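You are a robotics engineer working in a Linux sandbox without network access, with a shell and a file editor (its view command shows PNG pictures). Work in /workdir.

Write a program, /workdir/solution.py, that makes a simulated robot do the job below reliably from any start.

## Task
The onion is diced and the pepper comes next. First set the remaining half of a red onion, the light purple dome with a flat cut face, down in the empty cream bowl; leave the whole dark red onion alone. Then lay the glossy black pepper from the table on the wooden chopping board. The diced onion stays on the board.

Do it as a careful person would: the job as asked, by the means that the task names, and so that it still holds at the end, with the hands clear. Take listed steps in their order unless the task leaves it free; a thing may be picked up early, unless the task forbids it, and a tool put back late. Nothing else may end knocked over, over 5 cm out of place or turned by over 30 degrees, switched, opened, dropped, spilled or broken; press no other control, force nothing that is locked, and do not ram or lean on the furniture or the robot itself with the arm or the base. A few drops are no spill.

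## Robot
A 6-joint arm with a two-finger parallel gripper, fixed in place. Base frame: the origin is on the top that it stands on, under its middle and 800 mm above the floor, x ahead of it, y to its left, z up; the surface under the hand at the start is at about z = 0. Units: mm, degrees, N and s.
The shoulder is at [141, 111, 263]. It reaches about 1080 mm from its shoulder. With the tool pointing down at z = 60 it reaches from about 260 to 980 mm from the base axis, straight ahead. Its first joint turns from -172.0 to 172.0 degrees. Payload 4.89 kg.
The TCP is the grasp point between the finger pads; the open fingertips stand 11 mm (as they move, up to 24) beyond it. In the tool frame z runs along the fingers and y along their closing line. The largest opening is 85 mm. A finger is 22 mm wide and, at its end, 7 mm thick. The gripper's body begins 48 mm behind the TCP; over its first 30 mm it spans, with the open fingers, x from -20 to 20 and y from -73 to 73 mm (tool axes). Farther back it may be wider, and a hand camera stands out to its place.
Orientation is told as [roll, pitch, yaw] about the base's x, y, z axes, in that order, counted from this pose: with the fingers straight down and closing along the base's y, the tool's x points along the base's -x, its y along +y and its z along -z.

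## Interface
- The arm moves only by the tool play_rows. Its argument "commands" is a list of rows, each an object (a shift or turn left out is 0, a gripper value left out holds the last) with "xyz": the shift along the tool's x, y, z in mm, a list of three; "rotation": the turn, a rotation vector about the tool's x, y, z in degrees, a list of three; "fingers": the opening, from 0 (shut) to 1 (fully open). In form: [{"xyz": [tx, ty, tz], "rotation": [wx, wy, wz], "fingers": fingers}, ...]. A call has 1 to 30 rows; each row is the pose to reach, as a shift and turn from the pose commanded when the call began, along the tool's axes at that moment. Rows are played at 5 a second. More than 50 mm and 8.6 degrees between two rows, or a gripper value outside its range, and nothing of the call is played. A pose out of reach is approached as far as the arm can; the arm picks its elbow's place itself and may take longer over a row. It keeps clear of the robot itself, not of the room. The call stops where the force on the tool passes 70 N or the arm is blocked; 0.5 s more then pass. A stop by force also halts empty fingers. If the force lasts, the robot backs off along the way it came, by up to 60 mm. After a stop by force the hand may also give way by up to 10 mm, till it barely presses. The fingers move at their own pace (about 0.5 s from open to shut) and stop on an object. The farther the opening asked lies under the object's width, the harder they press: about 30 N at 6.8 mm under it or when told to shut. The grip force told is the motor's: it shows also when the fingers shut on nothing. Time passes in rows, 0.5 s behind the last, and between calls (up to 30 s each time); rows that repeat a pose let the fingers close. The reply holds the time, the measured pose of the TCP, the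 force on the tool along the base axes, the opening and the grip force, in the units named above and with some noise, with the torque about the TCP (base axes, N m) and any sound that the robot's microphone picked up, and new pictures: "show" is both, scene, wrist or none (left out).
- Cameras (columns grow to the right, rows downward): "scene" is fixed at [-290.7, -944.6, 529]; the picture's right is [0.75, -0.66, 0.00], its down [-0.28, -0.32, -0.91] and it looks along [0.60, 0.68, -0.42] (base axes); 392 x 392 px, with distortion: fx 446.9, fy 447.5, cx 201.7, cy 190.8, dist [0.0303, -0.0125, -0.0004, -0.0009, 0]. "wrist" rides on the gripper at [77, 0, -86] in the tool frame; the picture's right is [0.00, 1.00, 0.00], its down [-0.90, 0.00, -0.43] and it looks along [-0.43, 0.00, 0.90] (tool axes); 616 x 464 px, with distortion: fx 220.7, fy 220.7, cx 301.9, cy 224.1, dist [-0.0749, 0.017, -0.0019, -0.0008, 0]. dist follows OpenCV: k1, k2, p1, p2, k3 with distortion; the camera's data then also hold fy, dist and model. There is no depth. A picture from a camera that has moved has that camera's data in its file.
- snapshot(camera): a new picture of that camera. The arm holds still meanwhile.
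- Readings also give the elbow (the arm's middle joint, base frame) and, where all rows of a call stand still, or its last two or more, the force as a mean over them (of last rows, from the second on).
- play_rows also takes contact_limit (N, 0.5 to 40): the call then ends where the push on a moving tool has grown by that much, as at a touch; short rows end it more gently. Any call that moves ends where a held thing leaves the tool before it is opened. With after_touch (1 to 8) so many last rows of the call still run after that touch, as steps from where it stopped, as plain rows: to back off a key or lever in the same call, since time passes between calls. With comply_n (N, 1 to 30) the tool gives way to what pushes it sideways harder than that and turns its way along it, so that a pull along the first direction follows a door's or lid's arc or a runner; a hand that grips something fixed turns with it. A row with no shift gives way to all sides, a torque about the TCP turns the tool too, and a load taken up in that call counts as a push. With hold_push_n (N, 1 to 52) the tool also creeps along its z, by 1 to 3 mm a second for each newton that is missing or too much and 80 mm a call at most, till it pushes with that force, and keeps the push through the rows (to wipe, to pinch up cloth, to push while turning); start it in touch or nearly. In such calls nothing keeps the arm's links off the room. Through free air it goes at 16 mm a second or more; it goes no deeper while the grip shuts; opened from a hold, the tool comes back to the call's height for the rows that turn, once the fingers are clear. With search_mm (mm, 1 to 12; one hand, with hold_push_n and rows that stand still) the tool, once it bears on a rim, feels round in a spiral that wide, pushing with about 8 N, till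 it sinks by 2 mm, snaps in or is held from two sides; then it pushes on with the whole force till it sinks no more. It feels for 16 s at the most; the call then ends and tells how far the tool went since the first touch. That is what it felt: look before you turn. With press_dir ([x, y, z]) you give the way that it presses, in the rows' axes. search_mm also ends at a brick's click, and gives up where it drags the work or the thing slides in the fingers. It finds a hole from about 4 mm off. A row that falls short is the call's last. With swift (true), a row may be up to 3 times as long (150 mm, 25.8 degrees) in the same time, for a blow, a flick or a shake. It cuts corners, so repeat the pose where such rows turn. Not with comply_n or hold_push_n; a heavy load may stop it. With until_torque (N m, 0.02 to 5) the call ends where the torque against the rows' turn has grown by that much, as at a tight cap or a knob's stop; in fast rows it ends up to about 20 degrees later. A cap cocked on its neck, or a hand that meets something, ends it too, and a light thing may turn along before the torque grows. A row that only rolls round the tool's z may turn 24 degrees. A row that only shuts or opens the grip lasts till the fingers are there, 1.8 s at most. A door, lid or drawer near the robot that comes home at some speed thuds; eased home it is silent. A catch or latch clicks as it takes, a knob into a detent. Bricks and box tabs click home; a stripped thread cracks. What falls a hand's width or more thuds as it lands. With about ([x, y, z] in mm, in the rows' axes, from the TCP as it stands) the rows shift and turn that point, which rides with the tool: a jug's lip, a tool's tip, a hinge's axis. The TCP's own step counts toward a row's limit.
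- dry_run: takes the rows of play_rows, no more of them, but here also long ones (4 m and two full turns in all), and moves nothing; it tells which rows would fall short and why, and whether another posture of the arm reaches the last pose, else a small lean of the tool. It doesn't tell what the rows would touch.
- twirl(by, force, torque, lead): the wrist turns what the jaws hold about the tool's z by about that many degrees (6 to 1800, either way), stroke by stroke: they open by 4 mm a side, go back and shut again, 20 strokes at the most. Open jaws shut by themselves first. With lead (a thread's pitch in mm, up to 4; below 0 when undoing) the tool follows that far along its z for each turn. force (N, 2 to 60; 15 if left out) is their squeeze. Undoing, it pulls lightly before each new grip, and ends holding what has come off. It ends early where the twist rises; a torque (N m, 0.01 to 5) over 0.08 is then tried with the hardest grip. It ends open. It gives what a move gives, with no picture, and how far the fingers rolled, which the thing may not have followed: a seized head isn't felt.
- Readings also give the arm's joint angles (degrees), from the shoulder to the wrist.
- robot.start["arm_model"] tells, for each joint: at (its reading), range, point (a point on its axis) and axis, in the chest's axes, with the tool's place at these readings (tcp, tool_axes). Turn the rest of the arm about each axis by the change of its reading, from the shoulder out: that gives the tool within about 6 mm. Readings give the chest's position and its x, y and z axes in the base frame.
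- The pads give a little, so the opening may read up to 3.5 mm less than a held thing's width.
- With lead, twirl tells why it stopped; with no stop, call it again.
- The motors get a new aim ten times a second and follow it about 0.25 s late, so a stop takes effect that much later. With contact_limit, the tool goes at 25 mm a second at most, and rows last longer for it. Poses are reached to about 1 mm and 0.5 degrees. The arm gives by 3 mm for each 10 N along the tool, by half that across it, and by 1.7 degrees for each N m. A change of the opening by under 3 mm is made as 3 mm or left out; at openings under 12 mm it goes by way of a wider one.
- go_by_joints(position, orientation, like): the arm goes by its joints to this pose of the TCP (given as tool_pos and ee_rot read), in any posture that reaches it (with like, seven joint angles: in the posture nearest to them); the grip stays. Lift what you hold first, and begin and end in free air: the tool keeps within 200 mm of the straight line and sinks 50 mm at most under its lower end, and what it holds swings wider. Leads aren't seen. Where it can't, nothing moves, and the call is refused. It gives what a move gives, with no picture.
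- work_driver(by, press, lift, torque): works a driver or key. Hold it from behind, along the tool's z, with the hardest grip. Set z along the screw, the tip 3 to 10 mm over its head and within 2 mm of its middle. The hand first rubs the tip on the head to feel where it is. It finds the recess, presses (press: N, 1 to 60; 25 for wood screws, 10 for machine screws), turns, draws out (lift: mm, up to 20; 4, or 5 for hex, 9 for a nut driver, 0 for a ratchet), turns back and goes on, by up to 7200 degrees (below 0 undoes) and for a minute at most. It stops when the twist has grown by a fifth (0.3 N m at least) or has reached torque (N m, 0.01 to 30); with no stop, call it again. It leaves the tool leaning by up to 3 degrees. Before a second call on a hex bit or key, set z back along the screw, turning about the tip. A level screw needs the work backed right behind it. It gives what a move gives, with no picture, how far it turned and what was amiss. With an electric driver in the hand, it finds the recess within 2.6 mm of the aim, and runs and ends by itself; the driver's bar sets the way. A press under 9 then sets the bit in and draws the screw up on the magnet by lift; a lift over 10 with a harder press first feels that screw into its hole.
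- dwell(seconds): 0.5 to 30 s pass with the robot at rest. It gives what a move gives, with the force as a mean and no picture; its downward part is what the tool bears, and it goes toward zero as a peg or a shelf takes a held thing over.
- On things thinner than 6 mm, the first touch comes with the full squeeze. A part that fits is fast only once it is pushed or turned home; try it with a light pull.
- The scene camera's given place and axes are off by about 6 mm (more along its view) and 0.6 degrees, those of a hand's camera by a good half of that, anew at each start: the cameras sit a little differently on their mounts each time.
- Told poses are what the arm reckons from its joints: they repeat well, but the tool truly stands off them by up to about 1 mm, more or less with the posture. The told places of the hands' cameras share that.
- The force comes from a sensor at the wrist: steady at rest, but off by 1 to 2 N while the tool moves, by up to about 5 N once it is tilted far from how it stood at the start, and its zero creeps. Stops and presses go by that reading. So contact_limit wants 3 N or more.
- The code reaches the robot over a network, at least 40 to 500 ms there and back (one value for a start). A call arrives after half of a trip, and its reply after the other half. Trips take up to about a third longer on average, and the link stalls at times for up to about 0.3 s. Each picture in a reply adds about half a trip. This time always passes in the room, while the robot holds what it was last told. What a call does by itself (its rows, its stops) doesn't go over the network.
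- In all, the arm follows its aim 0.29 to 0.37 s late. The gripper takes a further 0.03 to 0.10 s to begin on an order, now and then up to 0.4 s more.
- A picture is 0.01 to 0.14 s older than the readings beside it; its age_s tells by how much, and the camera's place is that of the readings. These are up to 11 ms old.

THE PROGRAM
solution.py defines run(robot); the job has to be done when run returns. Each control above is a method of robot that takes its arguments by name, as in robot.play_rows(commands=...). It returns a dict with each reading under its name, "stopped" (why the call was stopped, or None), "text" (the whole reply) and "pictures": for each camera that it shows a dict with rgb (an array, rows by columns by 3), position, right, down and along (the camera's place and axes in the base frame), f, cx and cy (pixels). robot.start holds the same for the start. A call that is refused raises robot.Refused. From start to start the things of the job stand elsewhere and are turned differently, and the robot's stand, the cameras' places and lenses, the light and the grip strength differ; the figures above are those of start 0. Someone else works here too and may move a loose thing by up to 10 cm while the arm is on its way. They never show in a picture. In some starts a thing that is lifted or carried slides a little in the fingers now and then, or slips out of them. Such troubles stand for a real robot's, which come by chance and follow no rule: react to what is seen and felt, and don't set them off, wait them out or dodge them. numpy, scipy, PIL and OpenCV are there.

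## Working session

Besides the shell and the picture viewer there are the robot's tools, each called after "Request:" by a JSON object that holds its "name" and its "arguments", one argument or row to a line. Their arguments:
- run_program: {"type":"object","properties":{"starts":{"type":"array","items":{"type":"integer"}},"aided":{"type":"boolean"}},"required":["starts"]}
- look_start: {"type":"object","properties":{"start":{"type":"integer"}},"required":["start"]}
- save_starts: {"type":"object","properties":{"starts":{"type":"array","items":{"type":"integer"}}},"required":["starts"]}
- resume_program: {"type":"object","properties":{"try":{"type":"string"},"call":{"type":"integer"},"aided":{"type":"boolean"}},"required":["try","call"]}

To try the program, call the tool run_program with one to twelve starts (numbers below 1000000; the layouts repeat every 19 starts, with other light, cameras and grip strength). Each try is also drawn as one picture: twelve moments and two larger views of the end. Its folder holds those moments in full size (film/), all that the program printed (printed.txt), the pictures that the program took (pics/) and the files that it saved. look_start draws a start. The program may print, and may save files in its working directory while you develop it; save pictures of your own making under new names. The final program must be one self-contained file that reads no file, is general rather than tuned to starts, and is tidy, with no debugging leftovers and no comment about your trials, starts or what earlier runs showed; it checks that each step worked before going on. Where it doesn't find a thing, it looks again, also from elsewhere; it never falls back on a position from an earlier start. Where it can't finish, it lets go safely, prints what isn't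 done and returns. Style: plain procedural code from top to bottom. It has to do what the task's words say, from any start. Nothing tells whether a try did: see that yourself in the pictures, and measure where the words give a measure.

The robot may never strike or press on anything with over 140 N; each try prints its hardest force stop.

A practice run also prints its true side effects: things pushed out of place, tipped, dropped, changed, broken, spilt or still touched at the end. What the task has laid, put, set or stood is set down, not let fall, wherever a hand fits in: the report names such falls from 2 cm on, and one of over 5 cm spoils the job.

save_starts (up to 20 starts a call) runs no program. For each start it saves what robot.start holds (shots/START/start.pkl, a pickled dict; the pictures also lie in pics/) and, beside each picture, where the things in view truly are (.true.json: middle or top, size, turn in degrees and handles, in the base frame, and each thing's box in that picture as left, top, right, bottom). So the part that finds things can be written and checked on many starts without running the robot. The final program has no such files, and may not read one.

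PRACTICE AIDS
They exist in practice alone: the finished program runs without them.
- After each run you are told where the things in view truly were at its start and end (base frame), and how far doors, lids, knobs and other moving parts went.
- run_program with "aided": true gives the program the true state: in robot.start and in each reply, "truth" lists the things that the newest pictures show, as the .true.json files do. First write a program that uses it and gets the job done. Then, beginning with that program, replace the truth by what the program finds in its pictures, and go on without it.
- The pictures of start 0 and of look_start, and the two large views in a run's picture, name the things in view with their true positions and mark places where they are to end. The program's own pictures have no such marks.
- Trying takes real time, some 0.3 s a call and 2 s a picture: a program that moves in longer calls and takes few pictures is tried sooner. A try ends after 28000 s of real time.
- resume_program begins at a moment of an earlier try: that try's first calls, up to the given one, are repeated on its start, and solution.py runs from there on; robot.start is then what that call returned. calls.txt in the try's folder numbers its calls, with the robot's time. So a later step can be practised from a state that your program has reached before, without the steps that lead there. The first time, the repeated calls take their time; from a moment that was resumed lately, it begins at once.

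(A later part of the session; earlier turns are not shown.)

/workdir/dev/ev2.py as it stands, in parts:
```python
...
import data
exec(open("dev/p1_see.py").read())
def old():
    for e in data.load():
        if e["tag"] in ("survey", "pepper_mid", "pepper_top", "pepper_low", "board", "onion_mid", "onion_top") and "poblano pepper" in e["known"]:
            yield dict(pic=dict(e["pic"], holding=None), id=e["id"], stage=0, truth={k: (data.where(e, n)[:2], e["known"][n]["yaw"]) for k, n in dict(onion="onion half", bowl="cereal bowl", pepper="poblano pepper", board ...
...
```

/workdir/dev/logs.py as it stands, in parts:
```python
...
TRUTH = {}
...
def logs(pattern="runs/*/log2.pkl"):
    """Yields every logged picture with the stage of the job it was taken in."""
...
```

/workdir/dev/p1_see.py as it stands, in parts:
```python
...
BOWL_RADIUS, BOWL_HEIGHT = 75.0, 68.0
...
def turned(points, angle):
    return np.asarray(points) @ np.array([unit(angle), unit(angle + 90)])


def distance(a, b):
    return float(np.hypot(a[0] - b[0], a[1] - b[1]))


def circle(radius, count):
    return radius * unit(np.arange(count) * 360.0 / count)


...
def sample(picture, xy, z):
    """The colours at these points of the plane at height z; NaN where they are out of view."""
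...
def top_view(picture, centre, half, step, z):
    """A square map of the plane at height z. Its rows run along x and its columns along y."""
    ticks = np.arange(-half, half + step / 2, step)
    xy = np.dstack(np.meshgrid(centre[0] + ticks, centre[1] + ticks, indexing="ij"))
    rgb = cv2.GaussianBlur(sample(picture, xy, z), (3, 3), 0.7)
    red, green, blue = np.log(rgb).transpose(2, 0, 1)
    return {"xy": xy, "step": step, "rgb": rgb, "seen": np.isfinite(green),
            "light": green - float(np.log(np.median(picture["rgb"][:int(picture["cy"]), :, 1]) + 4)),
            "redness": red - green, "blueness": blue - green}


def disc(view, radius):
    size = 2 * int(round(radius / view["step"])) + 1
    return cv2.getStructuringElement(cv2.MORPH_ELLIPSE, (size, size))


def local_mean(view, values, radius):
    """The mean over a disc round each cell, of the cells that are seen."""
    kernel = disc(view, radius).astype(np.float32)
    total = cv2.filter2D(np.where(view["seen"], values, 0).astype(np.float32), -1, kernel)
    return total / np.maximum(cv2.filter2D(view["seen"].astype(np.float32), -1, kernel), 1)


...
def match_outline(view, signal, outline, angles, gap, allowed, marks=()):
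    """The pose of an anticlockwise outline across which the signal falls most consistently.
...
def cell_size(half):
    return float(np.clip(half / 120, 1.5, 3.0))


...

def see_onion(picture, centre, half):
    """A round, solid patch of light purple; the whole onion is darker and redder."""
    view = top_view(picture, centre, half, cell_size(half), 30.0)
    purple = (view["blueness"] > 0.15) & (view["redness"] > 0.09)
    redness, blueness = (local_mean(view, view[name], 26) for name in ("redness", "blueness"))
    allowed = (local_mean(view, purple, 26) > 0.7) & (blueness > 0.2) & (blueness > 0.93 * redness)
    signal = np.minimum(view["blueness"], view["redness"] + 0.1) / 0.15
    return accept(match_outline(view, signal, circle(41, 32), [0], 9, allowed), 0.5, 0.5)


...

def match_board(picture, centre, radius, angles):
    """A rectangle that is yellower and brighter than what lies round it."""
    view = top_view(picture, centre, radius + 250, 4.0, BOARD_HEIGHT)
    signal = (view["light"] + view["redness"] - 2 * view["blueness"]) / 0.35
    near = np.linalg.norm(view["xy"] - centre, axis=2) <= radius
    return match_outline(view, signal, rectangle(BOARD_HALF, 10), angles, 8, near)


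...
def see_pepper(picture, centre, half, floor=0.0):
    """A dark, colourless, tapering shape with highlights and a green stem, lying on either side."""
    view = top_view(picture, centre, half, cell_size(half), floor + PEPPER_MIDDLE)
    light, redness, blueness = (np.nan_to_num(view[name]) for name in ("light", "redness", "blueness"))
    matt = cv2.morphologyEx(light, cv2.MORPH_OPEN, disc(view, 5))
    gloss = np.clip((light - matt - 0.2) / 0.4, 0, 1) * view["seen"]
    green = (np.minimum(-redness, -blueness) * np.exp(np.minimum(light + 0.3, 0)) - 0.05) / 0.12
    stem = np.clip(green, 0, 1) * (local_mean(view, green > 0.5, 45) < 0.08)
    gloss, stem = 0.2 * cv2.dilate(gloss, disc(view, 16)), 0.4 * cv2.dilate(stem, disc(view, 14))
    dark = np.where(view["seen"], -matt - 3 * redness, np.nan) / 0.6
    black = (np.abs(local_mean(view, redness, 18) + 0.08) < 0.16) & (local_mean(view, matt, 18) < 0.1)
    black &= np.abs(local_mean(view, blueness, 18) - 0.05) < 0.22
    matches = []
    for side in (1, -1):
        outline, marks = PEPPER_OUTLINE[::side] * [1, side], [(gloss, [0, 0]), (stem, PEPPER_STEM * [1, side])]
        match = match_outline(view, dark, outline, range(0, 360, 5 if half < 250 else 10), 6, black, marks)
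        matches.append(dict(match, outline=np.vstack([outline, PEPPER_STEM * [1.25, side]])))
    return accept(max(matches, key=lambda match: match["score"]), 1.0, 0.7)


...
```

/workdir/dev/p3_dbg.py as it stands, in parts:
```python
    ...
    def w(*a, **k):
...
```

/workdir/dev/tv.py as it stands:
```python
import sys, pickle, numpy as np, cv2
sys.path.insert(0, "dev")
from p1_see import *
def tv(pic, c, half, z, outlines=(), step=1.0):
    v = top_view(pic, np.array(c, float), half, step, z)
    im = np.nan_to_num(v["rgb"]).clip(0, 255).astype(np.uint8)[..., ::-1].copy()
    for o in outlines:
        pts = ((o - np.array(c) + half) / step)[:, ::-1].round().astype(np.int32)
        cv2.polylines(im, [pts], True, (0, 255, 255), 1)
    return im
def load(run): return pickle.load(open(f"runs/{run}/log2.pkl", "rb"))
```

```bash
cd /workdir; cat >> dev/ev2.py <<'E'
def survey(args):
    kind, e = args
    global accept
    accept = lambda m, a, b: m
    pic = e["pic"]; wide = pic["position"][2] > 350
    c = pic["position"][:2] + (50 if wide else 28) * np.array(pic["along"][:2]) / np.linalg.norm(pic["along"][:2])
    half = 450 if wide else 180
    m = globals()["see_" + kind](pic, c, half)
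    p = e["truth"][kind][0] if kind in e["truth"] else np.array([9e3, 9e3])
    if kind == "onion" and e["stage"] >= 2: p = e["truth"]["bowl"][0]
    vis = np.isfinite(sample(pic, (p + circle(55, 12))[None], 26)).all() and np.abs(p - c).max() < half - 70
    return dict(id=e["id"], wide=wide, fit=round(m["fit"], 2), share=round(m["share"], 2), xy=m["xy"].round().tolist() if "xy" in m else None, err=distance(m["xy"], p) if "xy" in m else 999, vis=vis, off=round(distance(p, pic["position"])))
def report(kind, D, tol, share):
    from multiprocessing import Pool
    R = Pool(2).map(survey, [(kind, e) for e in D])
    for wide in (True, False):
        Q = [r for r in R if r["wide"] == wide]
        T = sorted((r for r in Q if r["err"] < tol and r["vis"]), key=lambda r: r["fit"]); F = sorted((r for r in Q if r["err"] >= tol and r["share"] >= share), key=lambda r: -r["fit"])
        print(kind, "wide" if wide else "close", len(Q), "true", len(T), [(r["id"], r["fit"], r["off"]) for r in T[:5]])
        print("   missed", [(r["id"], r["off"]) for r in Q if r["vis"] and r["err"] >= tol][:8])
        print("   false", [(r["id"], r["fit"], r["xy"]) for r in F[:5]])
E
python3 - <<'E'
exec(open("dev/ev2.py").read())
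D=[e for e in list(logs())+list(old()) if e["stage"] in (0,2) and not e["pic"]["holding"] and not (e["id"].startswith("008_start24") and e["stage"]==2)]
report("pepper",D,45,0.7)
E
```

```text
pepper wide 173 true 80 [('s19:1', 0.94, 394), ('007_start19:4', 0.97, 397), ('s19:15', 0.97, 346), ('s19:0', 1.05, 165), ('007_start19:16', 1.06, 347)]
   missed []
   false [('s22:1', 0.87, [208.0, -320.0]), ('s27:4', 0.87, [861.0, 184.0]), ('s21:4', 0.86, [880.0, 172.0]), ('s22:0', 0.78, [297.0, -340.0]), ('008_start22:19', 0.77, [230.0, -405.0])]
pepper close 193 true 58 [('008_start26:13', 1.35, 112), ('008_start26:11', 1.37, 124), ('008_start26:12', 1.42, 108), ('s6:16', 1.45, 1), ('s20:16', 1.46, 0)]
   missed []
   false [('008_start29:11', 0.97, [697.0, -140.0]), ('s19:6', 0.87, [202.0, -515.0]), ('008_start21:9', 0.83, [552.0, -408.0]), ('007_start19:5', 0.82, [201.0, -513.0]), ('008_start23:9', 0.8, [335.0, -366.0])]
```

```bash
cd /workdir; python3 - <<'E'
exec(open("dev/ev2.py").read())
D=[e for e in list(logs()) if e["stage"] in (0,2,4) and not e["pic"]["holding"] and not (e["id"].startswith("008_start24") and e["stage"]==2)]
report("onion",[e for e in D if e["stage"]==0],75,0.5)
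report("onion",[e for e in D if e["stage"]>0],30,0.5)
report("bowl",D,25,0.35)
E
```

```text
onion wide 45 true 13 [('008_start27:7', 0.86, 227), ('008_start23:6', 0.88, 137), ('008_start23:2', 0.9, 167), ('008_start27:3', 0.91, 189), ('007_start19:4', 0.94, 120)]
   missed []
   false [('008_start27:0', 0.7, [602.0, -605.0])]
onion close 90 true 75 [('008_start23:11', 0.81, 5), ('008_start23:12', 0.84, 71), ('008_start27:10', 0.86, 3), ('008_start27:12', 0.87, 3), ('008_start23:8', 0.89, 8)]
   missed []
   false []
onion wide 92 true 29 [('008_start27:16', 0.46, 48), ('008_start27:17', 0.5, 129), ('007_start19:13', 0.88, 50), ('008_start23:27', 0.91, 383), ('008_start21:15', 0.92, 468)]
   missed []
   false []
onion close 50 true 10 [('008_start27:18', 0.63, 22), ('007_start19:14', 0.86, 26), ('007_start20:12', 1.0, 61), ('008_start21:13', 1.0, 28), ('008_start22:18', 1.0, 51)]
   missed []
   false []
bowl wide 137 true 38 [('007_start19:0', 0.66, 315), ('007_start19:1', 0.7, 428), ('008_start28:27', 0.7, 514), ('008_start28:28', 0.7, 514), ('008_start23:20', 0.74, 451)]
   missed [('008_start21:15', 468), ('008_start21:16', 468), ('008_start21:22', 467), ('008_start21:23', 469), ('008_start21:24', 469)]
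   false [('008_start29:4', 0.87, [742.0, -188.0]), ('008_start29:3', 0.7, [721.0, -234.0]), ('008_start29:20', 0.69, [763.0, -189.0]), ('008_start29:9', 0.68, [743.0, -228.0]), ('008_start29:23', 0.68, [760.0, -190.0])]
bowl close 140 true 21 [('007_start19:14', 0.72, 26), ('007_start19:3', 0.83, 28), ('008_start27:18', 0.95, 22), ('008_start27:6', 0.97, 30), ('008_start25:12', 0.98, 105)]
   missed []
   false [('008_start29:13', 0.9, [760.0, -164.0]), ('008_start27:13', 0.81, [568.0, -446.0]), ('008_start26:11', 0.78, [404.0, -667.0]), ('007_start20:5', 0.73, [373.0, -549.0]), ('008_start22:11', 0.66, [407.0, -618.0])]
```

```bash
cd /workdir; python3 - <<'E'
exec(open("dev/ev2.py").read())
from tv import tv
D={e["id"]:e for e in logs()}
ims=[]
for i,c,z,r in (("008_start29:4",(742,-188),68,76),("008_start29:13",(760,-164),68,76),("008_start27:13",(568,-446),68,76),("007_start19:14",(828,-221),68,76),("008_start27:0",(602,-605),30,41),("008_start27:16",(728,-10),30,41)):
    ims.append(tv(D[i]["pic"],c,130,z,[circle(r,40)+c])); print(i,D[i]["pic"]["position"].round())
cv2.imwrite("dev/o.png",np.hstack(ims))
# colour statistics of the two onions
for i,e in D.items():
    if e["stage"]!=0 or e["pic"]["position"][2]<250: continue
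    b,ba=e["truth"]["board"]; whole=b+turned(np.array([-60,203.]),ba); out=[]
    for c,z in ((e["truth"]["onion"][0],45),(whole,50)):
        v=top_view(e["pic"],c,30,2,z)
        out.append(np.round([np.mean(v[k][4:-4,4:-4]) for k in ("light","redness","blueness")],2).tolist())
    if np.isfinite(out).all() and int(i.split(":")[1])%2==0: print(i,*out)
E
```

```text
008_start29:4 [449.   1. 460.]
008_start29:13 [635.  -3. 229.]
008_start27:13 [ 496. -387.  185.]
007_start19:14 [ 803. -216.  279.]
008_start27:0 [ 330. -736.  445.]
008_start27:16 [679.  -6. 460.]
007_start19:4 [-0.05000000074505806, 0.3199999928474426, 0.4000000059604645] [-0.8299999833106995, 0.6200000047683716, 0.46000000834465027]
007_start20:2 [0.05000000074505806, 0.3400000035762787, 0.4699999988079071] [-0.6899999976158142, 0.6100000143051147, 0.47999998927116394]
008_start21:4 [-0.07000000029802322, 0.41999998688697815, 0.6100000143051147] [-0.8299999833106995, 0.6899999976158142, 0.5600000023841858]
008_start22:4 [-0.14000000059604645, 0.38999998569488525, 0.4699999988079071] [-0.9200000166893005, 0.6600000262260437, 0.44999998807907104]
008_start22:10 [-0.11999999731779099, 0.33000001311302185, -0.1899999976158142] [-0.8299999833106995, 0.6499999761581421, 0.4300000071525574]
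008_start23:2 [0.28999999165534973, 0.3100000023841858, 0.4000000059604645] [-0.5099999904632568, 0.6000000238418579, 0.49000000953674316]
008_start23:6 [0.28999999165534973, 0.30000001192092896, 0.4000000059604645] [-0.5299999713897705, 0.6000000238418579, 0.5]
008_start24:0 [0.10000000149011612, 0.33000001311302185, 0.5] [-0.6899999976158142, 0.6200000047683716, 0.46000000834465027]
008_start24:2 [0.2199999988079071, 0.3400000035762787, 0.49000000953674316] [-0.47999998927116394, 0.6000000238418579, 0.46000000834465027]
008_start25:2 [0.3100000023841858, 0.3100000023841858, 0.4399999976158142] [-0.46000000834465027, 0.6200000047683716, 0.5199999809265137]
008_start26:4 [-0.019999999552965164, 0.41999998688697815, 0.5] [-0.7799999713897705, 0.6700000166893005, 0.4399999976158142]
008_start26:10 [0.009999999776482582, 0.36000001430511475, -0.17000000178813934] [-0.6499999761581421, 0.6600000262260437, 0.4399999976158142]
008_start27:4 [0.7400000095367432, 0.3100000023841858, 0.46000000834465027] [-0.07999999821186066, 0.6499999761581421, 0.550000011920929]
008_start27:8 [-0.15000000596046448, 0.3400000035762787, 0.550000011920929] [-0.9399999976158142, 0.6200000047683716, 0.550000011920929]
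008_start28:2 [-0.05000000074505806, 0.47999998927116394, 0.5199999809265137] [-0.7900000214576721, 0.6499999761581421, 0.4099999964237213]
008_start28:10 [-0.05000000074505806, 0.3799999952316284, -0.10999999940395355] [-0.9200000166893005, 0.7099999785423279, 0.4699999988079071]
008_start29:4 [-0.0, 0.46000000834465027, 0.5199999809265137] [-0.8999999761581421, 0.7799999713897705, 0.47999998927116394]
008_start29:10 [-0.07000000029802322, 0.4300000071525574, 0.5099999904632568] [-1.0499999523162842, 0.7799999713897705, 0.49000000953674316]
```

View /workdir/dev/o.png

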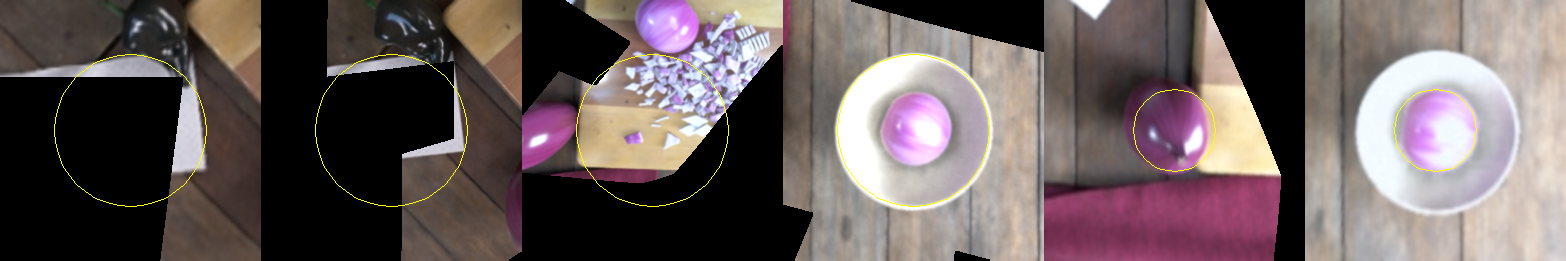

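Request:
{"name": "save_starts", "arguments": {
  "starts": [38,39,40,41,42,43,44,45,46,47,48,49,50,51,52,53,54,55,56,57]
}}

```text
shots/38: start.pkl, pics/000_scene.true.json, pics/000_wrist.true.json
shots/39: start.pkl, pics/000_scene.true.json, pics/000_wrist.true.json
shots/40: start.pkl, pics/000_scene.true.json, pics/000_wrist.true.json
shots/41: start.pkl, pics/000_scene.true.json, pics/000_wrist.true.json
shots/42: start.pkl, pics/000_scene.true.json, pics/000_wrist.true.json
shots/43: start.pkl, pics/000_scene.true.json, pics/000_wrist.true.json
shots/44: start.pkl, pics/000_scene.true.json, pics/000_wrist.true.json
shots/45: start.pkl, pics/000_scene.true.json, pics/000_wrist.true.json
shots/46: start.pkl, pics/000_scene.true.json, pics/000_wrist.true.json
shots/47: start.pkl, pics/000_scene.true.json, pics/000_wrist.true.json
shots/48: start.pkl, pics/000_scene.true.json, pics/000_wrist.true.json
shots/49: start.pkl, pics/000_scene.true.json, pics/000_wrist.true.json
shots/50: start.pkl, pics/000_scene.true.json, pics/000_wrist.true.json
shots/51: start.pkl, pics/000_scene.true.json, pics/000_wrist.true.json
shots/52: start.pkl, pics/000_scene.true.json, pics/000_wrist.true.json
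shots/53: start.pkl, pics/000_scene.true.json, pics/000_wrist.true.json
shots/54: start.pkl, pics/000_scene.true.json, pics/000_wrist.true.json
shots/55: start.pkl, pics/000_scene.true.json, pics/000_wrist.true.json
shots/56: start.pkl, pics/000_scene.true.json, pics/000_wrist.true.json
shots/57: start.pkl, pics/000_scene.true.json, pics/000_wrist.true.json
```

Request:
{"name": "save_starts", "arguments": {
  "starts": [58,59,60,61,62,63,64,65,66,67,68,69,70,71,72,73,74,75,76,77]
}}

```text
shots/58: start.pkl, pics/000_scene.true.json, pics/000_wrist.true.json
shots/59: start.pkl, pics/000_scene.true.json, pics/000_wrist.true.json
shots/60: start.pkl, pics/000_scene.true.json, pics/000_wrist.true.json
shots/61: start.pkl, pics/000_scene.true.json, pics/000_wrist.true.json
shots/62: start.pkl, pics/000_scene.true.json, pics/000_wrist.true.json
shots/63: start.pkl, pics/000_scene.true.json, pics/000_wrist.true.json
shots/64: start.pkl, pics/000_scene.true.json, pics/000_wrist.true.json
shots/65: start.pkl, pics/000_scene.true.json, pics/000_wrist.true.json
shots/66: start.pkl, pics/000_scene.true.json, pics/000_wrist.true.json
shots/67: start.pkl, pics/000_scene.true.json, pics/000_wrist.true.json
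shots/68: start.pkl, pics/000_scene.true.json, pics/000_wrist.true.json
shots/69: start.pkl, pics/000_scene.true.json, pics/000_wrist.true.json
shots/70: start.pkl, pics/000_scene.true.json, pics/000_wrist.true.json
shots/71: start.pkl, pics/000_scene.true.json, pics/000_wrist.true.json
shots/72: start.pkl, pics/000_scene.true.json, pics/000_wrist.true.json
shots/73: start.pkl, pics/000_scene.true.json, pics/000_wrist.true.json
shots/74: start.pkl, pics/000_scene.true.json, pics/000_wrist.true.json
shots/75: start.pkl, pics/000_scene.true.json, pics/000_wrist.true.json
shots/76: start.pkl, pics/000_scene.true.json, pics/000_wrist.true.json
shots/77: start.pkl, pics/000_scene.true.json, pics/000_wrist.true.json
```

```bash
cd /workdir; cat >> dev/ev2.py <<'E'
def shots():
    for f in sorted(glob.glob("shots/*/start.pkl")):
        s = int(f.split("/")[1]); r = pickle.load(open(f, "rb"))
        yield dict(pic=dict(r["pictures"]["wrist"], holding=None), id=f"shot{s}", stage=0, truth=TRUTH[s % 19], start=s)
E
python3 - <<'E'
exec(open("dev/ev2.py").read())
import matplotlib; matplotlib.use("Agg")
E
python3 - <<'E'
exec(open("dev/ev2.py").read())
H=[];W=[]
for e in list(logs())+list(shots())+list(old()):
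    if e["stage"]!=0 or e["pic"]["position"][2]<250 or "board" not in e["truth"] or "onion" not in e["truth"]: continue
    b,ba=e["truth"]["board"]; whole=b+turned(np.array([-60,203.]),ba)
    for c,z,out in ((e["truth"]["onion"][0],42,H),(whole,50,W)):
        v=top_view(e["pic"],c,28,2,z); m=np.linalg.norm(v["xy"]-c,axis=2)<26
        if v["seen"][m].all() and np.mean(v["blueness"][m]>0.1)>0.75:
            out.append((e["id"],*[float(np.mean(v[k][m])) for k in ("light","redness","blueness")],float(np.log(v["rgb"][m][:,1]).mean())))
for name,L in (("half",H),("whole",W)):
    A=np.array([l[1:] for l in L]); print(name,len(A))
    for n,x in (("light",A[:,0]),("red",A[:,1]),("blue",A[:,2]),("b-r",A[:,2]-A[:,1]),("b/r",A[:,2]/A[:,1]),("b-2r",A[:,2]-2*A[:,1]),("b-1.5r",A[:,2]-1.5*A[:,1]),("logG",A[:,3])):
        print("  ",n,np.percentile(x,[0,2,10,50,90,98,100]).round(2), L[x.argmin()][0], L[x.argmax()][0])
E
```

```text
half 138
   light [-0.36 -0.22 -0.1   0.07  0.57  0.73  0.77] shot9 s20:0
   red [0.23 0.26 0.3  0.38 0.47 0.5  0.55] s19:15 shot60
   blue [0.27 0.33 0.4  0.48 0.58 0.64 0.66] s23:15 s21:5
   b-r [-0.03  0.01  0.04  0.1   0.17  0.21  0.23] shot60 shot58
   b/r [0.95 1.03 1.1  1.27 1.48 1.63 1.7 ] shot60 008_start27:2
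   b-2r [-0.58 -0.46 -0.39 -0.28 -0.16 -0.11 -0.09] shot60 008_start27:2
   b-1.5r [-0.31 -0.22 -0.17 -0.09 -0.    0.04  0.06] shot60 008_start27:2
   logG [4.49 4.54 4.62 4.91 5.08 5.19 5.27] shot47 s23:15
whole 128
   light [-1.15 -1.02 -0.95 -0.71 -0.32 -0.03  0.01] shot75 s24:0
   red [0.54 0.56 0.6  0.65 0.74 0.81 0.84] shot58 shot60
   blue [0.37 0.38 0.43 0.48 0.54 0.57 0.58] shot56 s21:2
   b-r [-0.36 -0.3  -0.27 -0.17 -0.1  -0.07 -0.03] shot60 shot58
   b/r [0.57 0.61 0.63 0.75 0.84 0.89 0.95] shot60 shot58
   b-2r [-1.2  -1.12 -0.99 -0.81 -0.71 -0.66 -0.57] shot60 shot58
   b-1.5r [-0.78 -0.71 -0.63 -0.49 -0.41 -0.37 -0.3 ] shot60 shot58
   logG [3.62 3.69 3.79 4.13 4.29 4.39 4.5 ] 008_start29:5 s23:3Traceback (most recent call last):
  File "<stdin>", line 2, in <module>
ModuleNotFoundError: No module named 'matplotlib'
```

```bash
cd /workdir; python3 - <<'E'
exec(open("dev/ev2.py").read())
H=[];W=[]
for e in list(logs())+list(shots())+list(old()):
    if e["stage"]!=0 or e["pic"]["position"][2]<250 or "board" not in e["truth"] or "onion" not in e["truth"]: continue
    b,ba=e["truth"]["board"]; whole=b+turned(np.array([-60,203.]),ba)
    im=e["pic"]["rgb"]; g=np.log(im[400:455,260:345].reshape(-1,3).mean(0)+4)
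    for c,z,out in ((e["truth"]["onion"][0],42,H),(whole,50,W)):
        v=top_view(e["pic"],c,28,2,z); m=np.linalg.norm(v["xy"]-c,axis=2)<26
        if v["seen"][m].all() and np.mean(v["blueness"][m]>0.1)>0.75:
            out.append((e["id"],*[float(np.mean(v[k][m])) for k in ("light","redness","blueness")],float(np.log(v["rgb"][m][:,1]).mean()),g[0]-g[1],g[2]-g[1]))
A=np.array([l[1:] for l in H]); B=np.array([l[1:] for l in W]); print("grey",np.percentile(A[:,4:],[0,10,50,90,100],axis=0).T.round(2))
for cols in ([1,2],[0,1,2],[1,2,3],[0,1,2,3],[1,2,4,5],[0,1,2,3,4,5]):
    a,b=A[:,cols],B[:,cols]; w=np.linalg.solve(np.cov(a.T)+np.cov(b.T),a.mean(0)-b.mean(0)); w/=abs(w[cols.index(1)])
    x,y=a@w,b@w; print(cols,w.round(2),"half min %.2f mean %.2f sd %.2f | whole max %.2f mean %.2f sd %.2f"%(x.min(),x.mean(),x.std(),y.max(),y.mean(),y.std()))
E
```

```text
grey [[-0.17 -0.09 -0.02  0.08  0.14]
 [-0.08 -0.02  0.06  0.12  0.19]]
[1, 2] [-1.    0.54] half min -0.27 mean -0.12 sd 0.05 | whole max -0.27 mean -0.40 sd 0.06
[0, 1, 2] [ 0.1  -1.    0.63] half min -0.24 mean -0.06 sd 0.05 | whole max -0.28 mean -0.42 sd 0.07
[1, 2, 3] [-1.    1.43  0.49] half min 2.44 mean 2.73 sd 0.07 | whole max 2.32 mean 2.06 sd 0.14
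[0, 1, 2, 3] [ 0.17 -1.    1.69  0.55] half min 2.78 mean 3.13 sd 0.08 | whole max 2.57 mean 2.29 sd 0.16
[1, 2, 4, 5] [-1.    0.58  0.49 -0.13] half min -0.21 mean -0.11 sd 0.04 | whole max -0.28 mean -0.39 sd 0.04
[0, 1, 2, 3, 4, 5] [ 0.13 -1.    0.98  0.13  0.75 -0.27] half min 0.60 mean 0.72 sd 0.05 | whole max 0.40 mean 0.24 sd 0.06
```

```bash
cd /workdir; python3 - <<'E'
s=open("dev/p1_see.py").read()
old=s[s.index("def see_onion"):s.index("def match_board")]
new='''def purple(view):
    return (view["blueness"] > 0.15) & (view["redness"] > 0.09)


def see_onion(picture, centre, half):
    """A round, solid patch of light purple; the whole onion is darker and redder."""
    view = top_view(picture, centre, half, cell_size(half), 30.0)
    redness, blueness = (local_mean(view, view[name], 26) for name in ("redness", "blueness"))
    allowed = (local_mean(view, purple(view), 26) > 0.65) & (blueness > 0.2) & (blueness > 0.88 * redness)
    lilac = local_mean(view, np.log(view["rgb"]) @ [-1.0, 0.0, 1.5], 26)
    marks = [(np.clip(3 * (lilac - 2.55), -1, 0.1), [0, 0])]
    signal = np.minimum(view["blueness"], view["redness"] + 0.1) / 0.15
    return accept(match_outline(view, signal, circle(41, 32), [0], 9, allowed, marks), 0.55, 0.5)


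def see_bowl(picture, centre, half):
    """A bright, pale rim of the bowl's size, and how much of its bottom is covered with purple."""
    view = top_view(picture, centre, half, cell_size(half), BOWL_HEIGHT)
    pale = (np.abs(view["redness"]) < 0.15) & (np.abs(view["blueness"] + 0.08) < 0.2) & (view["light"] > -0.3)
    signal = (view["light"] + np.minimum(view["blueness"], 0)) / 0.25
    match = match_outline(view, signal, circle(BOWL_RADIUS + RX, 48), [0], GAP, local_mean(view, pale, 70) > 0.35)
    if match["score"]:
        match["filled"] = float(purple(view)[np.linalg.norm(view["xy"] - match["xy"], axis=2) < 45].mean())
    return accept(match, 0.7, 0.42 if picture["holding"] else 0.6)


'''
s=s.replace(old,new).replace('match["score"]), 1.0, 0.7)','match["score"]), 0.9 if half > 250 else 1.05, 0.7)')
open("dev/p1_see.py","w").write(s)
E
python3 - <<'E'
exec(open("dev/ev2.py").read())
D=[e for e in list(logs()) if e["stage"] in (0,2,4) and not e["pic"]["holding"] and not (e["id"].startswith("008_start24") and e["stage"]==2)]
S=list(shots())
report("onion",[e for e in D if e["stage"]==0]+S,75,0.5)
report("onion",[e for e in D if e["stage"]>0],30,0.5)
accept=lambda m,a,b:m
R=[]
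for e in D+S:
    b,ba=e["truth"]["board"]; m=see_onion(e["pic"],b+turned(np.array([-60,203.]),ba),70)
    if m["share"]>0.4: R.append((round(m["fit"],2),e["id"]))
print("whole",sorted(R)[::-1][:5])
for RX,GAP in ((1,4),(2,5),(3,5)):
    print(RX,GAP); report("bowl",[e for e in D if distance(e["truth"]["bowl"][0],e["pic"]["position"])<350 or int(e["id"].split(":")[1])%2==0]+S,25,0.6)
E
```

```text
onion wide 104 true 55 [('shot60', 0.79, 287), ('008_start27:7', 0.96, 227), ('shot2', 0.96, 356), ('shot12', 0.97, 272), ('shot64', 0.97, 232)]
   missed []
   false [('008_start27:0', 0.3, [605.0, -602.0])]
onion close 90 true 75 [('008_start23:11', 0.91, 5), ('008_start23:12', 0.94, 71), ('008_start27:10', 0.96, 3), ('008_start27:12', 0.97, 3), ('008_start23:8', 0.99, 8)]
   missed []
   false []
onion wide 92 true 29 [('008_start27:17', 0.72, 129), ('008_start27:16', 0.73, 48), ('008_start23:27', 1.01, 383), ('008_start21:15', 1.02, 468), ('008_start21:22', 1.02, 467)]
   missed []
   false [('008_start27:22', 0.91, [600.0, -610.0]), ('008_start27:30', 0.86, [600.0, -614.0]), ('008_start27:19', 0.79, [598.0, -612.0])]
onion close 50 true 10 [('008_start27:18', 0.84, 22), ('007_start19:14', 1.07, 26), ('007_start20:12', 1.1, 61), ('008_start21:13', 1.1, 28), ('008_start22:18', 1.1, 51)]
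   missed []
   false []
whole [(0.96, '008_start25:17'), (0.92, '008_start27:30'), (0.88, '008_start27:19'), (0.86, '008_start27:22'), (0.85, '008_start27:3')]
1 4
bowl wide 143 true 39 [('007_start19:0', 0.66, 315), ('008_start28:28', 0.7, 514), ('008_start23:20', 0.74, 451), ('008_start28:26', 0.74, 515), ('008_start23:18', 0.79, 382)]
   missed [('008_start21:16', 468), ('008_start21:22', 467), ('008_start21:24', 469)]
   false [('shot59', 0.73, [439.0, -642.0]), ('008_start29:20', 0.69, [763.0, -189.0]), ('008_start26:10', 0.67, [405.0, -668.0]), ('shot69', 0.67, [362.0, -680.0]), ('008_start27:4', 0.65, [383.0, -483.0])]
bowl close 78 true 21 [('007_start19:14', 0.72, 26), ('007_start19:3', 0.83, 28), ('008_start27:18', 0.95, 22), ('008_start27:6', 0.97, 30), ('008_start25:12', 0.98, 105)]
   missed []
   false [('007_start20:18', 0.61, [341.0, -598.0]), ('008_start26:12', 0.61, [411.0, -669.0]), ('007_start19:20', 0.58, [271.0, -655.0]), ('008_start23:22', 0.57, [427.0, -458.0]), ('008_start26:24', 0.56, [389.0, -697.0])]
2 5
bowl wide 143 true 39 [('008_start28:28', 0.74, 514), ('008_start28:26', 0.78, 515), ('008_start27:17', 0.79, 129), ('007_start19:0', 0.8, 315), ('008_start28:20', 0.81, 512)]
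   missed [('008_start21:16', 468), ('008_start21:22', 467), ('008_start21:24', 469)]
   false [('shot59', 0.78, [442.0, -642.0]), ('008_start29:20', 0.77, [763.0, -189.0]), ('008_start26:10', 0.73, [405.0, -671.0]), ('007_start20:16', 0.69, [354.0, -576.0]), ('shot67', 0.68, [743.0, -231.0])]
bowl close 78 true 21 [('007_start19:14', 0.9, 26), ('008_start27:18', 0.94, 22), ('007_start19:3', 0.96, 28), ('008_start25:12', 0.97, 105), ('008_start27:6', 0.98, 30)]
   missed []
   false [('008_start26:12', 0.67, [410.0, -666.0]), ('007_start19:20', 0.66, [271.0, -655.0]), ('007_start20:18', 0.66, [343.0, -597.0]), ('008_start29:24', 0.66, [766.0, -213.0]), ('008_start26:24', 0.65, [391.0, -697.0])]
3 5
bowl wide 143 true 39 [('008_start28:26', 0.76, 515), ('008_start28:20', 0.78, 512), ('008_start28:28', 0.78, 514), ('008_start27:17', 0.8, 129), ('008_start27:16', 0.81, 48)]
   missed [('008_start21:16', 468), ('008_start21:22', 467), ('008_start21:24', 469)]
   false [('008_start29:20', 0.78, [763.0, -189.0]), ('008_start26:10', 0.73, [405.0, -671.0]), ('007_start20:16', 0.7, [354.0, -576.0]), ('shot67', 0.69, [746.0, -231.0]), ('008_start21:14', 0.67, [455.0, -674.0])]
bowl close 78 true 21 [('008_start25:1', 0.79, 115), ('008_start25:12', 0.83, 105), ('008_start27:18', 0.93, 22), ('008_start24:1', 0.96, 101), ('008_start27:6', 0.97, 30)]
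   missed []
   false [('007_start20:18', 0.71, [343.0, -598.0]), ('008_start29:24', 0.67, [766.0, -213.0]), ('008_start26:12', 0.63, [413.0, -670.0]), ('008_start22:14', 0.62, [355.0, -371.0]), ('008_start29:10', 0.6, [568.0, 60.0])]
```

```bash
cd /workdir; python3 - <<'E'
exec(open("dev/ev2.py").read())
from tv import tv
H=[];W=[];ims={}
for e in list(logs())+list(shots())+list(old()):
    if e["stage"] not in (0,2,4) or "board" not in e["truth"] or "onion" not in e["truth"] or e["id"].startswith("008_start24") and e["stage"]: continue
    b,ba=e["truth"]["board"]; whole=b+turned(np.array([-60,203.]),ba)
    im=e["pic"]["rgb"]; g=np.log(im[400:455,260:345].reshape(-1,3).mean(0)+4)
    for c,out in ((e["truth"]["onion" if e["stage"]==0 else "bowl"][0],H),(whole,W)):
        v=top_view(e["pic"],c,80,2.5,30.0)
        if v["seen"].mean()<0.6: continue
        ok=local_mean(v,purple(v),26)>0.65
        m=match_outline(v,np.minimum(v["blueness"],v["redness"]+0.1)/0.15,circle(41,32),[0],9,ok&(local_mean(v,v["blueness"],26)>0.2))
        if m["fit"]<0.4 or m["share"]<0.5: continue
        k=(np.linalg.norm(v["xy"]-m["xy"],axis=2)<32)&v["seen"]
        r,bl=v["redness"][k],v["blueness"][k]
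        out.append((e["id"],np.mean(r>0.55),np.mean(r>0.6),np.mean(r-bl>0.05),np.mean(r-0.5*bl>0.33),np.mean(r-0.5*bl-0.5*(g[0]-g[1])>0.33),np.mean(np.log(v["rgb"][k])@[-1,0,1.5]<2.4),r.mean(),bl.mean()/r.mean()))
        ims[e["id"],out is H]=tv(e["pic"],m["xy"],60,30)
for i,n in enumerate("r>.55 r>.6 r-b>.05 r-b/2 r-b/2_wb lilac rmean ratio".split()):
    h=sorted(H,key=lambda l:l[i+1]); w=sorted(W,key=lambda l:l[i+1])
    print(n,len(h),len(w),"half",np.percentile([l[i+1] for l in h],[0,50,95,99,100]).round(2),h[-1][0],"whole",np.percentile([l[i+1] for l in w],[0,1,5,50,100]).round(2),w[0][0])
h=sorted(H,key=lambda l:-l[4])[:10]; w=sorted(W,key=lambda l:l[4])[:10]
cv2.imwrite("dev/o.png",np.vstack([np.hstack([ims[l[0],True] for l in h]),np.hstack([ims[l[0],False] for l in w])]))
E
```

```text
r>.55 320 333 half [0.   0.23 0.39 0.47 0.53] shot60 whole [0.56 0.61 0.66 0.77 1.  ] 008_start23:2
r>.6 320 333 half [0.   0.18 0.33 0.4  0.48] shot60 whole [0.47 0.55 0.59 0.73 1.  ] 008_start23:6
r-b>.05 320 333 half [0.   0.   0.28 0.37 0.56] shot60 whole [0.54 0.63 0.74 0.94 1.  ] shot62
r-b/2 320 333 half [0.   0.06 0.27 0.36 0.47] shot60 whole [0.49 0.6  0.64 0.79 1.  ] 008_start27:0
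r-b/2_wb 320 333 half [0.   0.09 0.28 0.33 0.38] s28:5 whole [0.58 0.66 0.7  0.79 1.  ] 008_start23:2
lilac 320 333 half [0.   0.01 0.17 0.36 0.51] s29:1 whole [0.27 0.33 0.49 0.84 1.  ] 008_start27:10
rmean 320 333 half [0.2  0.39 0.49 0.54 0.61] shot60 whole [0.51 0.54 0.58 0.66 0.88] 008_start23:6
ratio 320 333 half [0.89 1.19 1.48 1.6  1.71] s20:2 whole [0.54 0.57 0.61 0.74 0.94] 008_start29:15
```

View /workdir/dev/o.png

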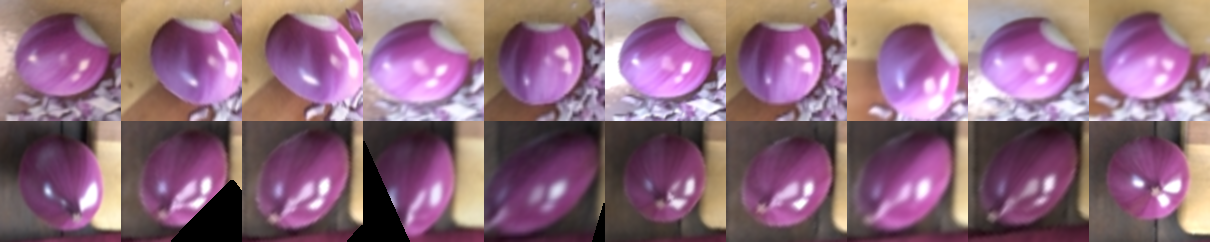

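```bash
cd /workdir; python3 - <<'E'
s=open("dev/p1_see.py").read()
old=s[s.index('    redness, blueness = (local_mean(view, view[name], 26)'):s.index("def see_bowl")]
new='''    redness, blueness = view["redness"], view["blueness"]
    allowed = (local_mean(view, purple(view), 26) > 0.65) & (local_mean(view, blueness, 26) > 0.2)
    deep_red = local_mean(view, redness - blueness / 2 > 0.32, 32) / (local_mean(view, purple(view), 32) + 0.01)
    marks = [(np.clip(4 * (0.42 - deep_red), -1, 0.1), [0, 0])]
    signal = np.minimum(blueness, redness + 0.1) / 0.15
    return accept(match_outline(view, signal, circle(41, 32), [0], 9, allowed, marks), 0.55, 0.5)


'''
s=s.replace(old,new).replace("BOWL_RADIUS + RX, 48), [0], GAP","BOWL_RADIUS + 2, 48), [0], 5").replace('accept(match, 0.7, 0.42','accept(match, 0.75, 0.42')
old=s[s.index('    red, green, blue = np.log(rgb).transpose(2, 0, 1)\n    return {"xy"'):s.index("def disc")]
new='''    red, green, blue = np.log(rgb).transpose(2, 0, 1)
    rows, columns = picture["rgb"].shape[:2]
    exposure = float(np.log(np.median(picture["rgb"][:rows // 2, :, 1]) + 4))
    grey_palm = picture["rgb"][-rows // 8:, columns * 3 // 7:columns * 4 // 7].mean(axis=(0, 1)) + 4
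    red_cast = 0.5 * float(np.log(grey_palm[0] / grey_palm[1])) + 0.01
    return {"xy": xy, "step": step, "rgb": rgb, "seen": np.isfinite(green),
            "light": green - exposure, "redness": red - green - red_cast, "blueness": blue - green}


'''
s=s.replace(old,new)
open("dev/p1_see.py","w").write(s)
E
cat > dev/all.py <<'E'
exec(open("dev/ev2.py").read())
D=[e for e in list(logs()) if e["stage"] in (0,2,4) and not e["pic"]["holding"] and not (e["id"].startswith("008_start24") and e["stage"]==2)]
S=list(shots())
report("onion",[e for e in D if e["stage"]==0]+S,75,0.5)
report("onion",[e for e in D if e["stage"]>0],30,0.5)
accept=lambda m,a,b:m
R=[]
for e in D+S:
    b,ba=e["truth"]["board"]; m=see_onion(e["pic"],b+turned(np.array([-60,203.]),ba),70)
    if m["share"]>0.4: R.append((round(m["fit"],2),e["id"]))
print("whole",sorted(R)[::-1][:5])
report("bowl",[e for e in D if distance(e["truth"]["bowl"][0],e["pic"]["position"])<350 or int(e["id"].split(":")[1])%2==0]+S,25,0.6)
print("filled",[(e["stage"],round(see_bowl(e["pic"],e["truth"]["bowl"][0],150).get("filled",-1),2)) for e in D if distance(e["truth"]["bowl"][0],e["pic"]["position"])<70])
report("pepper",[e for e in D if e["stage"]<4 and int(e["id"].split(":")[1])%2==0]+S,45,0.7)
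E
python3 dev/all.py
```

```text
onion wide 104 true 55 [('008_start27:7', 0.95, 227), ('008_start23:6', 0.97, 137), ('shot16', 0.97, 368), ('shot12', 0.98, 272), ('shot2', 0.98, 356)]
   missed []
   false []
onion close 90 true 75 [('008_start23:11', 0.9, 5), ('008_start27:10', 0.93, 3), ('008_start23:12', 0.94, 71), ('008_start27:12', 0.96, 3), ('008_start23:9', 0.99, 4)]
   missed []
   false []
onion wide 92 true 29 [('008_start27:17', 0.72, 129), ('008_start27:16', 0.73, 48), ('008_start23:27', 1.01, 383), ('008_start21:15', 1.02, 468), ('008_start21:22', 1.02, 467)]
   missed []
   false [('008_start22:23', 0.26, [605.0, -590.0])]
onion close 50 true 10 [('008_start27:18', 0.84, 22), ('007_start19:14', 1.07, 26), ('007_start20:12', 1.1, 61), ('008_start21:13', 1.1, 28), ('008_start22:18', 1.1, 51)]
   missed []
   false []
whole [(0.82, 'shot69'), (0.7, 'shot53'), (0.63, '008_start22:4'), (0.61, '008_start27:3'), (0.54, 'shot58')]
bowl wide 143 true 38 [('008_start28:28', 0.74, 514), ('008_start28:26', 0.78, 515), ('008_start27:17', 0.79, 129), ('007_start19:0', 0.8, 315), ('008_start28:20', 0.81, 512)]
   missed [('008_start21:16', 468), ('008_start21:22', 467), ('008_start21:24', 469), ('shot51', 409)]
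   false [('shot59', 0.78, [442.0, -642.0]), ('008_start29:20', 0.77, [763.0, -189.0]), ('008_start26:10', 0.73, [405.0, -671.0]), ('007_start20:16', 0.69, [354.0, -576.0]), ('shot67', 0.68, [743.0, -231.0])]
bowl close 78 true 21 [('007_start19:14', 0.9, 26), ('008_start27:18', 0.94, 22), ('007_start19:3', 0.96, 28), ('008_start25:12', 0.97, 105), ('008_start27:6', 0.98, 30)]
   missed []
   false [('008_start26:12', 0.67, [410.0, -666.0]), ('007_start19:20', 0.66, [271.0, -655.0]), ('007_start20:18', 0.66, [343.0, -597.0]), ('008_start29:24', 0.66, [766.0, -213.0]), ('008_start26:24', 0.65, [391.0, -697.0])]
filled [(0, 0.0), (2, 0.59), (2, 0.51), (0, 0.0), (2, 0.54), (0, 0.0), (2, 0.57), (2, 0.54), (0, 0.0), (2, 0.55), (0, 0.0), (2, 0.63), (2, 0.59), (0, 0.0), (2, 0.59), (2, 0.54), (0, 0.0), (2, 0.4), (2, 0.36), (0, 0.0), (2, 0.5), (0, 0.0), (2, 0.59)]
pepper wide 113 true 45 [('007_start19:4', 0.97, 397), ('007_start19:16', 1.06, 347), ('007_start19:18', 1.12, 280), ('shot63', 1.17, 341), ('008_start28:20', 1.18, 328)]
   missed []
   false [('shot59', 1.14, [265.0, -381.0]), ('shot62', 0.93, [329.0, -267.0]), ('shot41', 0.91, [311.0, -377.0]), ('shot54', 0.9, [248.0, -318.0]), ('shot76', 0.85, [196.0, -542.0])]
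pepper close 62 true 14 [('008_start26:12', 1.42, 108), ('007_start20:18', 1.51, 8), ('008_start28:22', 1.51, 25), ('008_start29:24', 1.51, 30), ('008_start21:20', 1.54, 80)]
   missed []
   false [('007_start20:6', 0.78, [288.0, -155.0]), ('008_start21:4', 0.78, [538.0, -386.0]), ('008_start25:12', 0.78, [1019.0, -108.0]), ('008_start28:10', 0.78, [367.0, -582.0]), ('008_start28:6', 0.77, [364.0, -567.0])]
```

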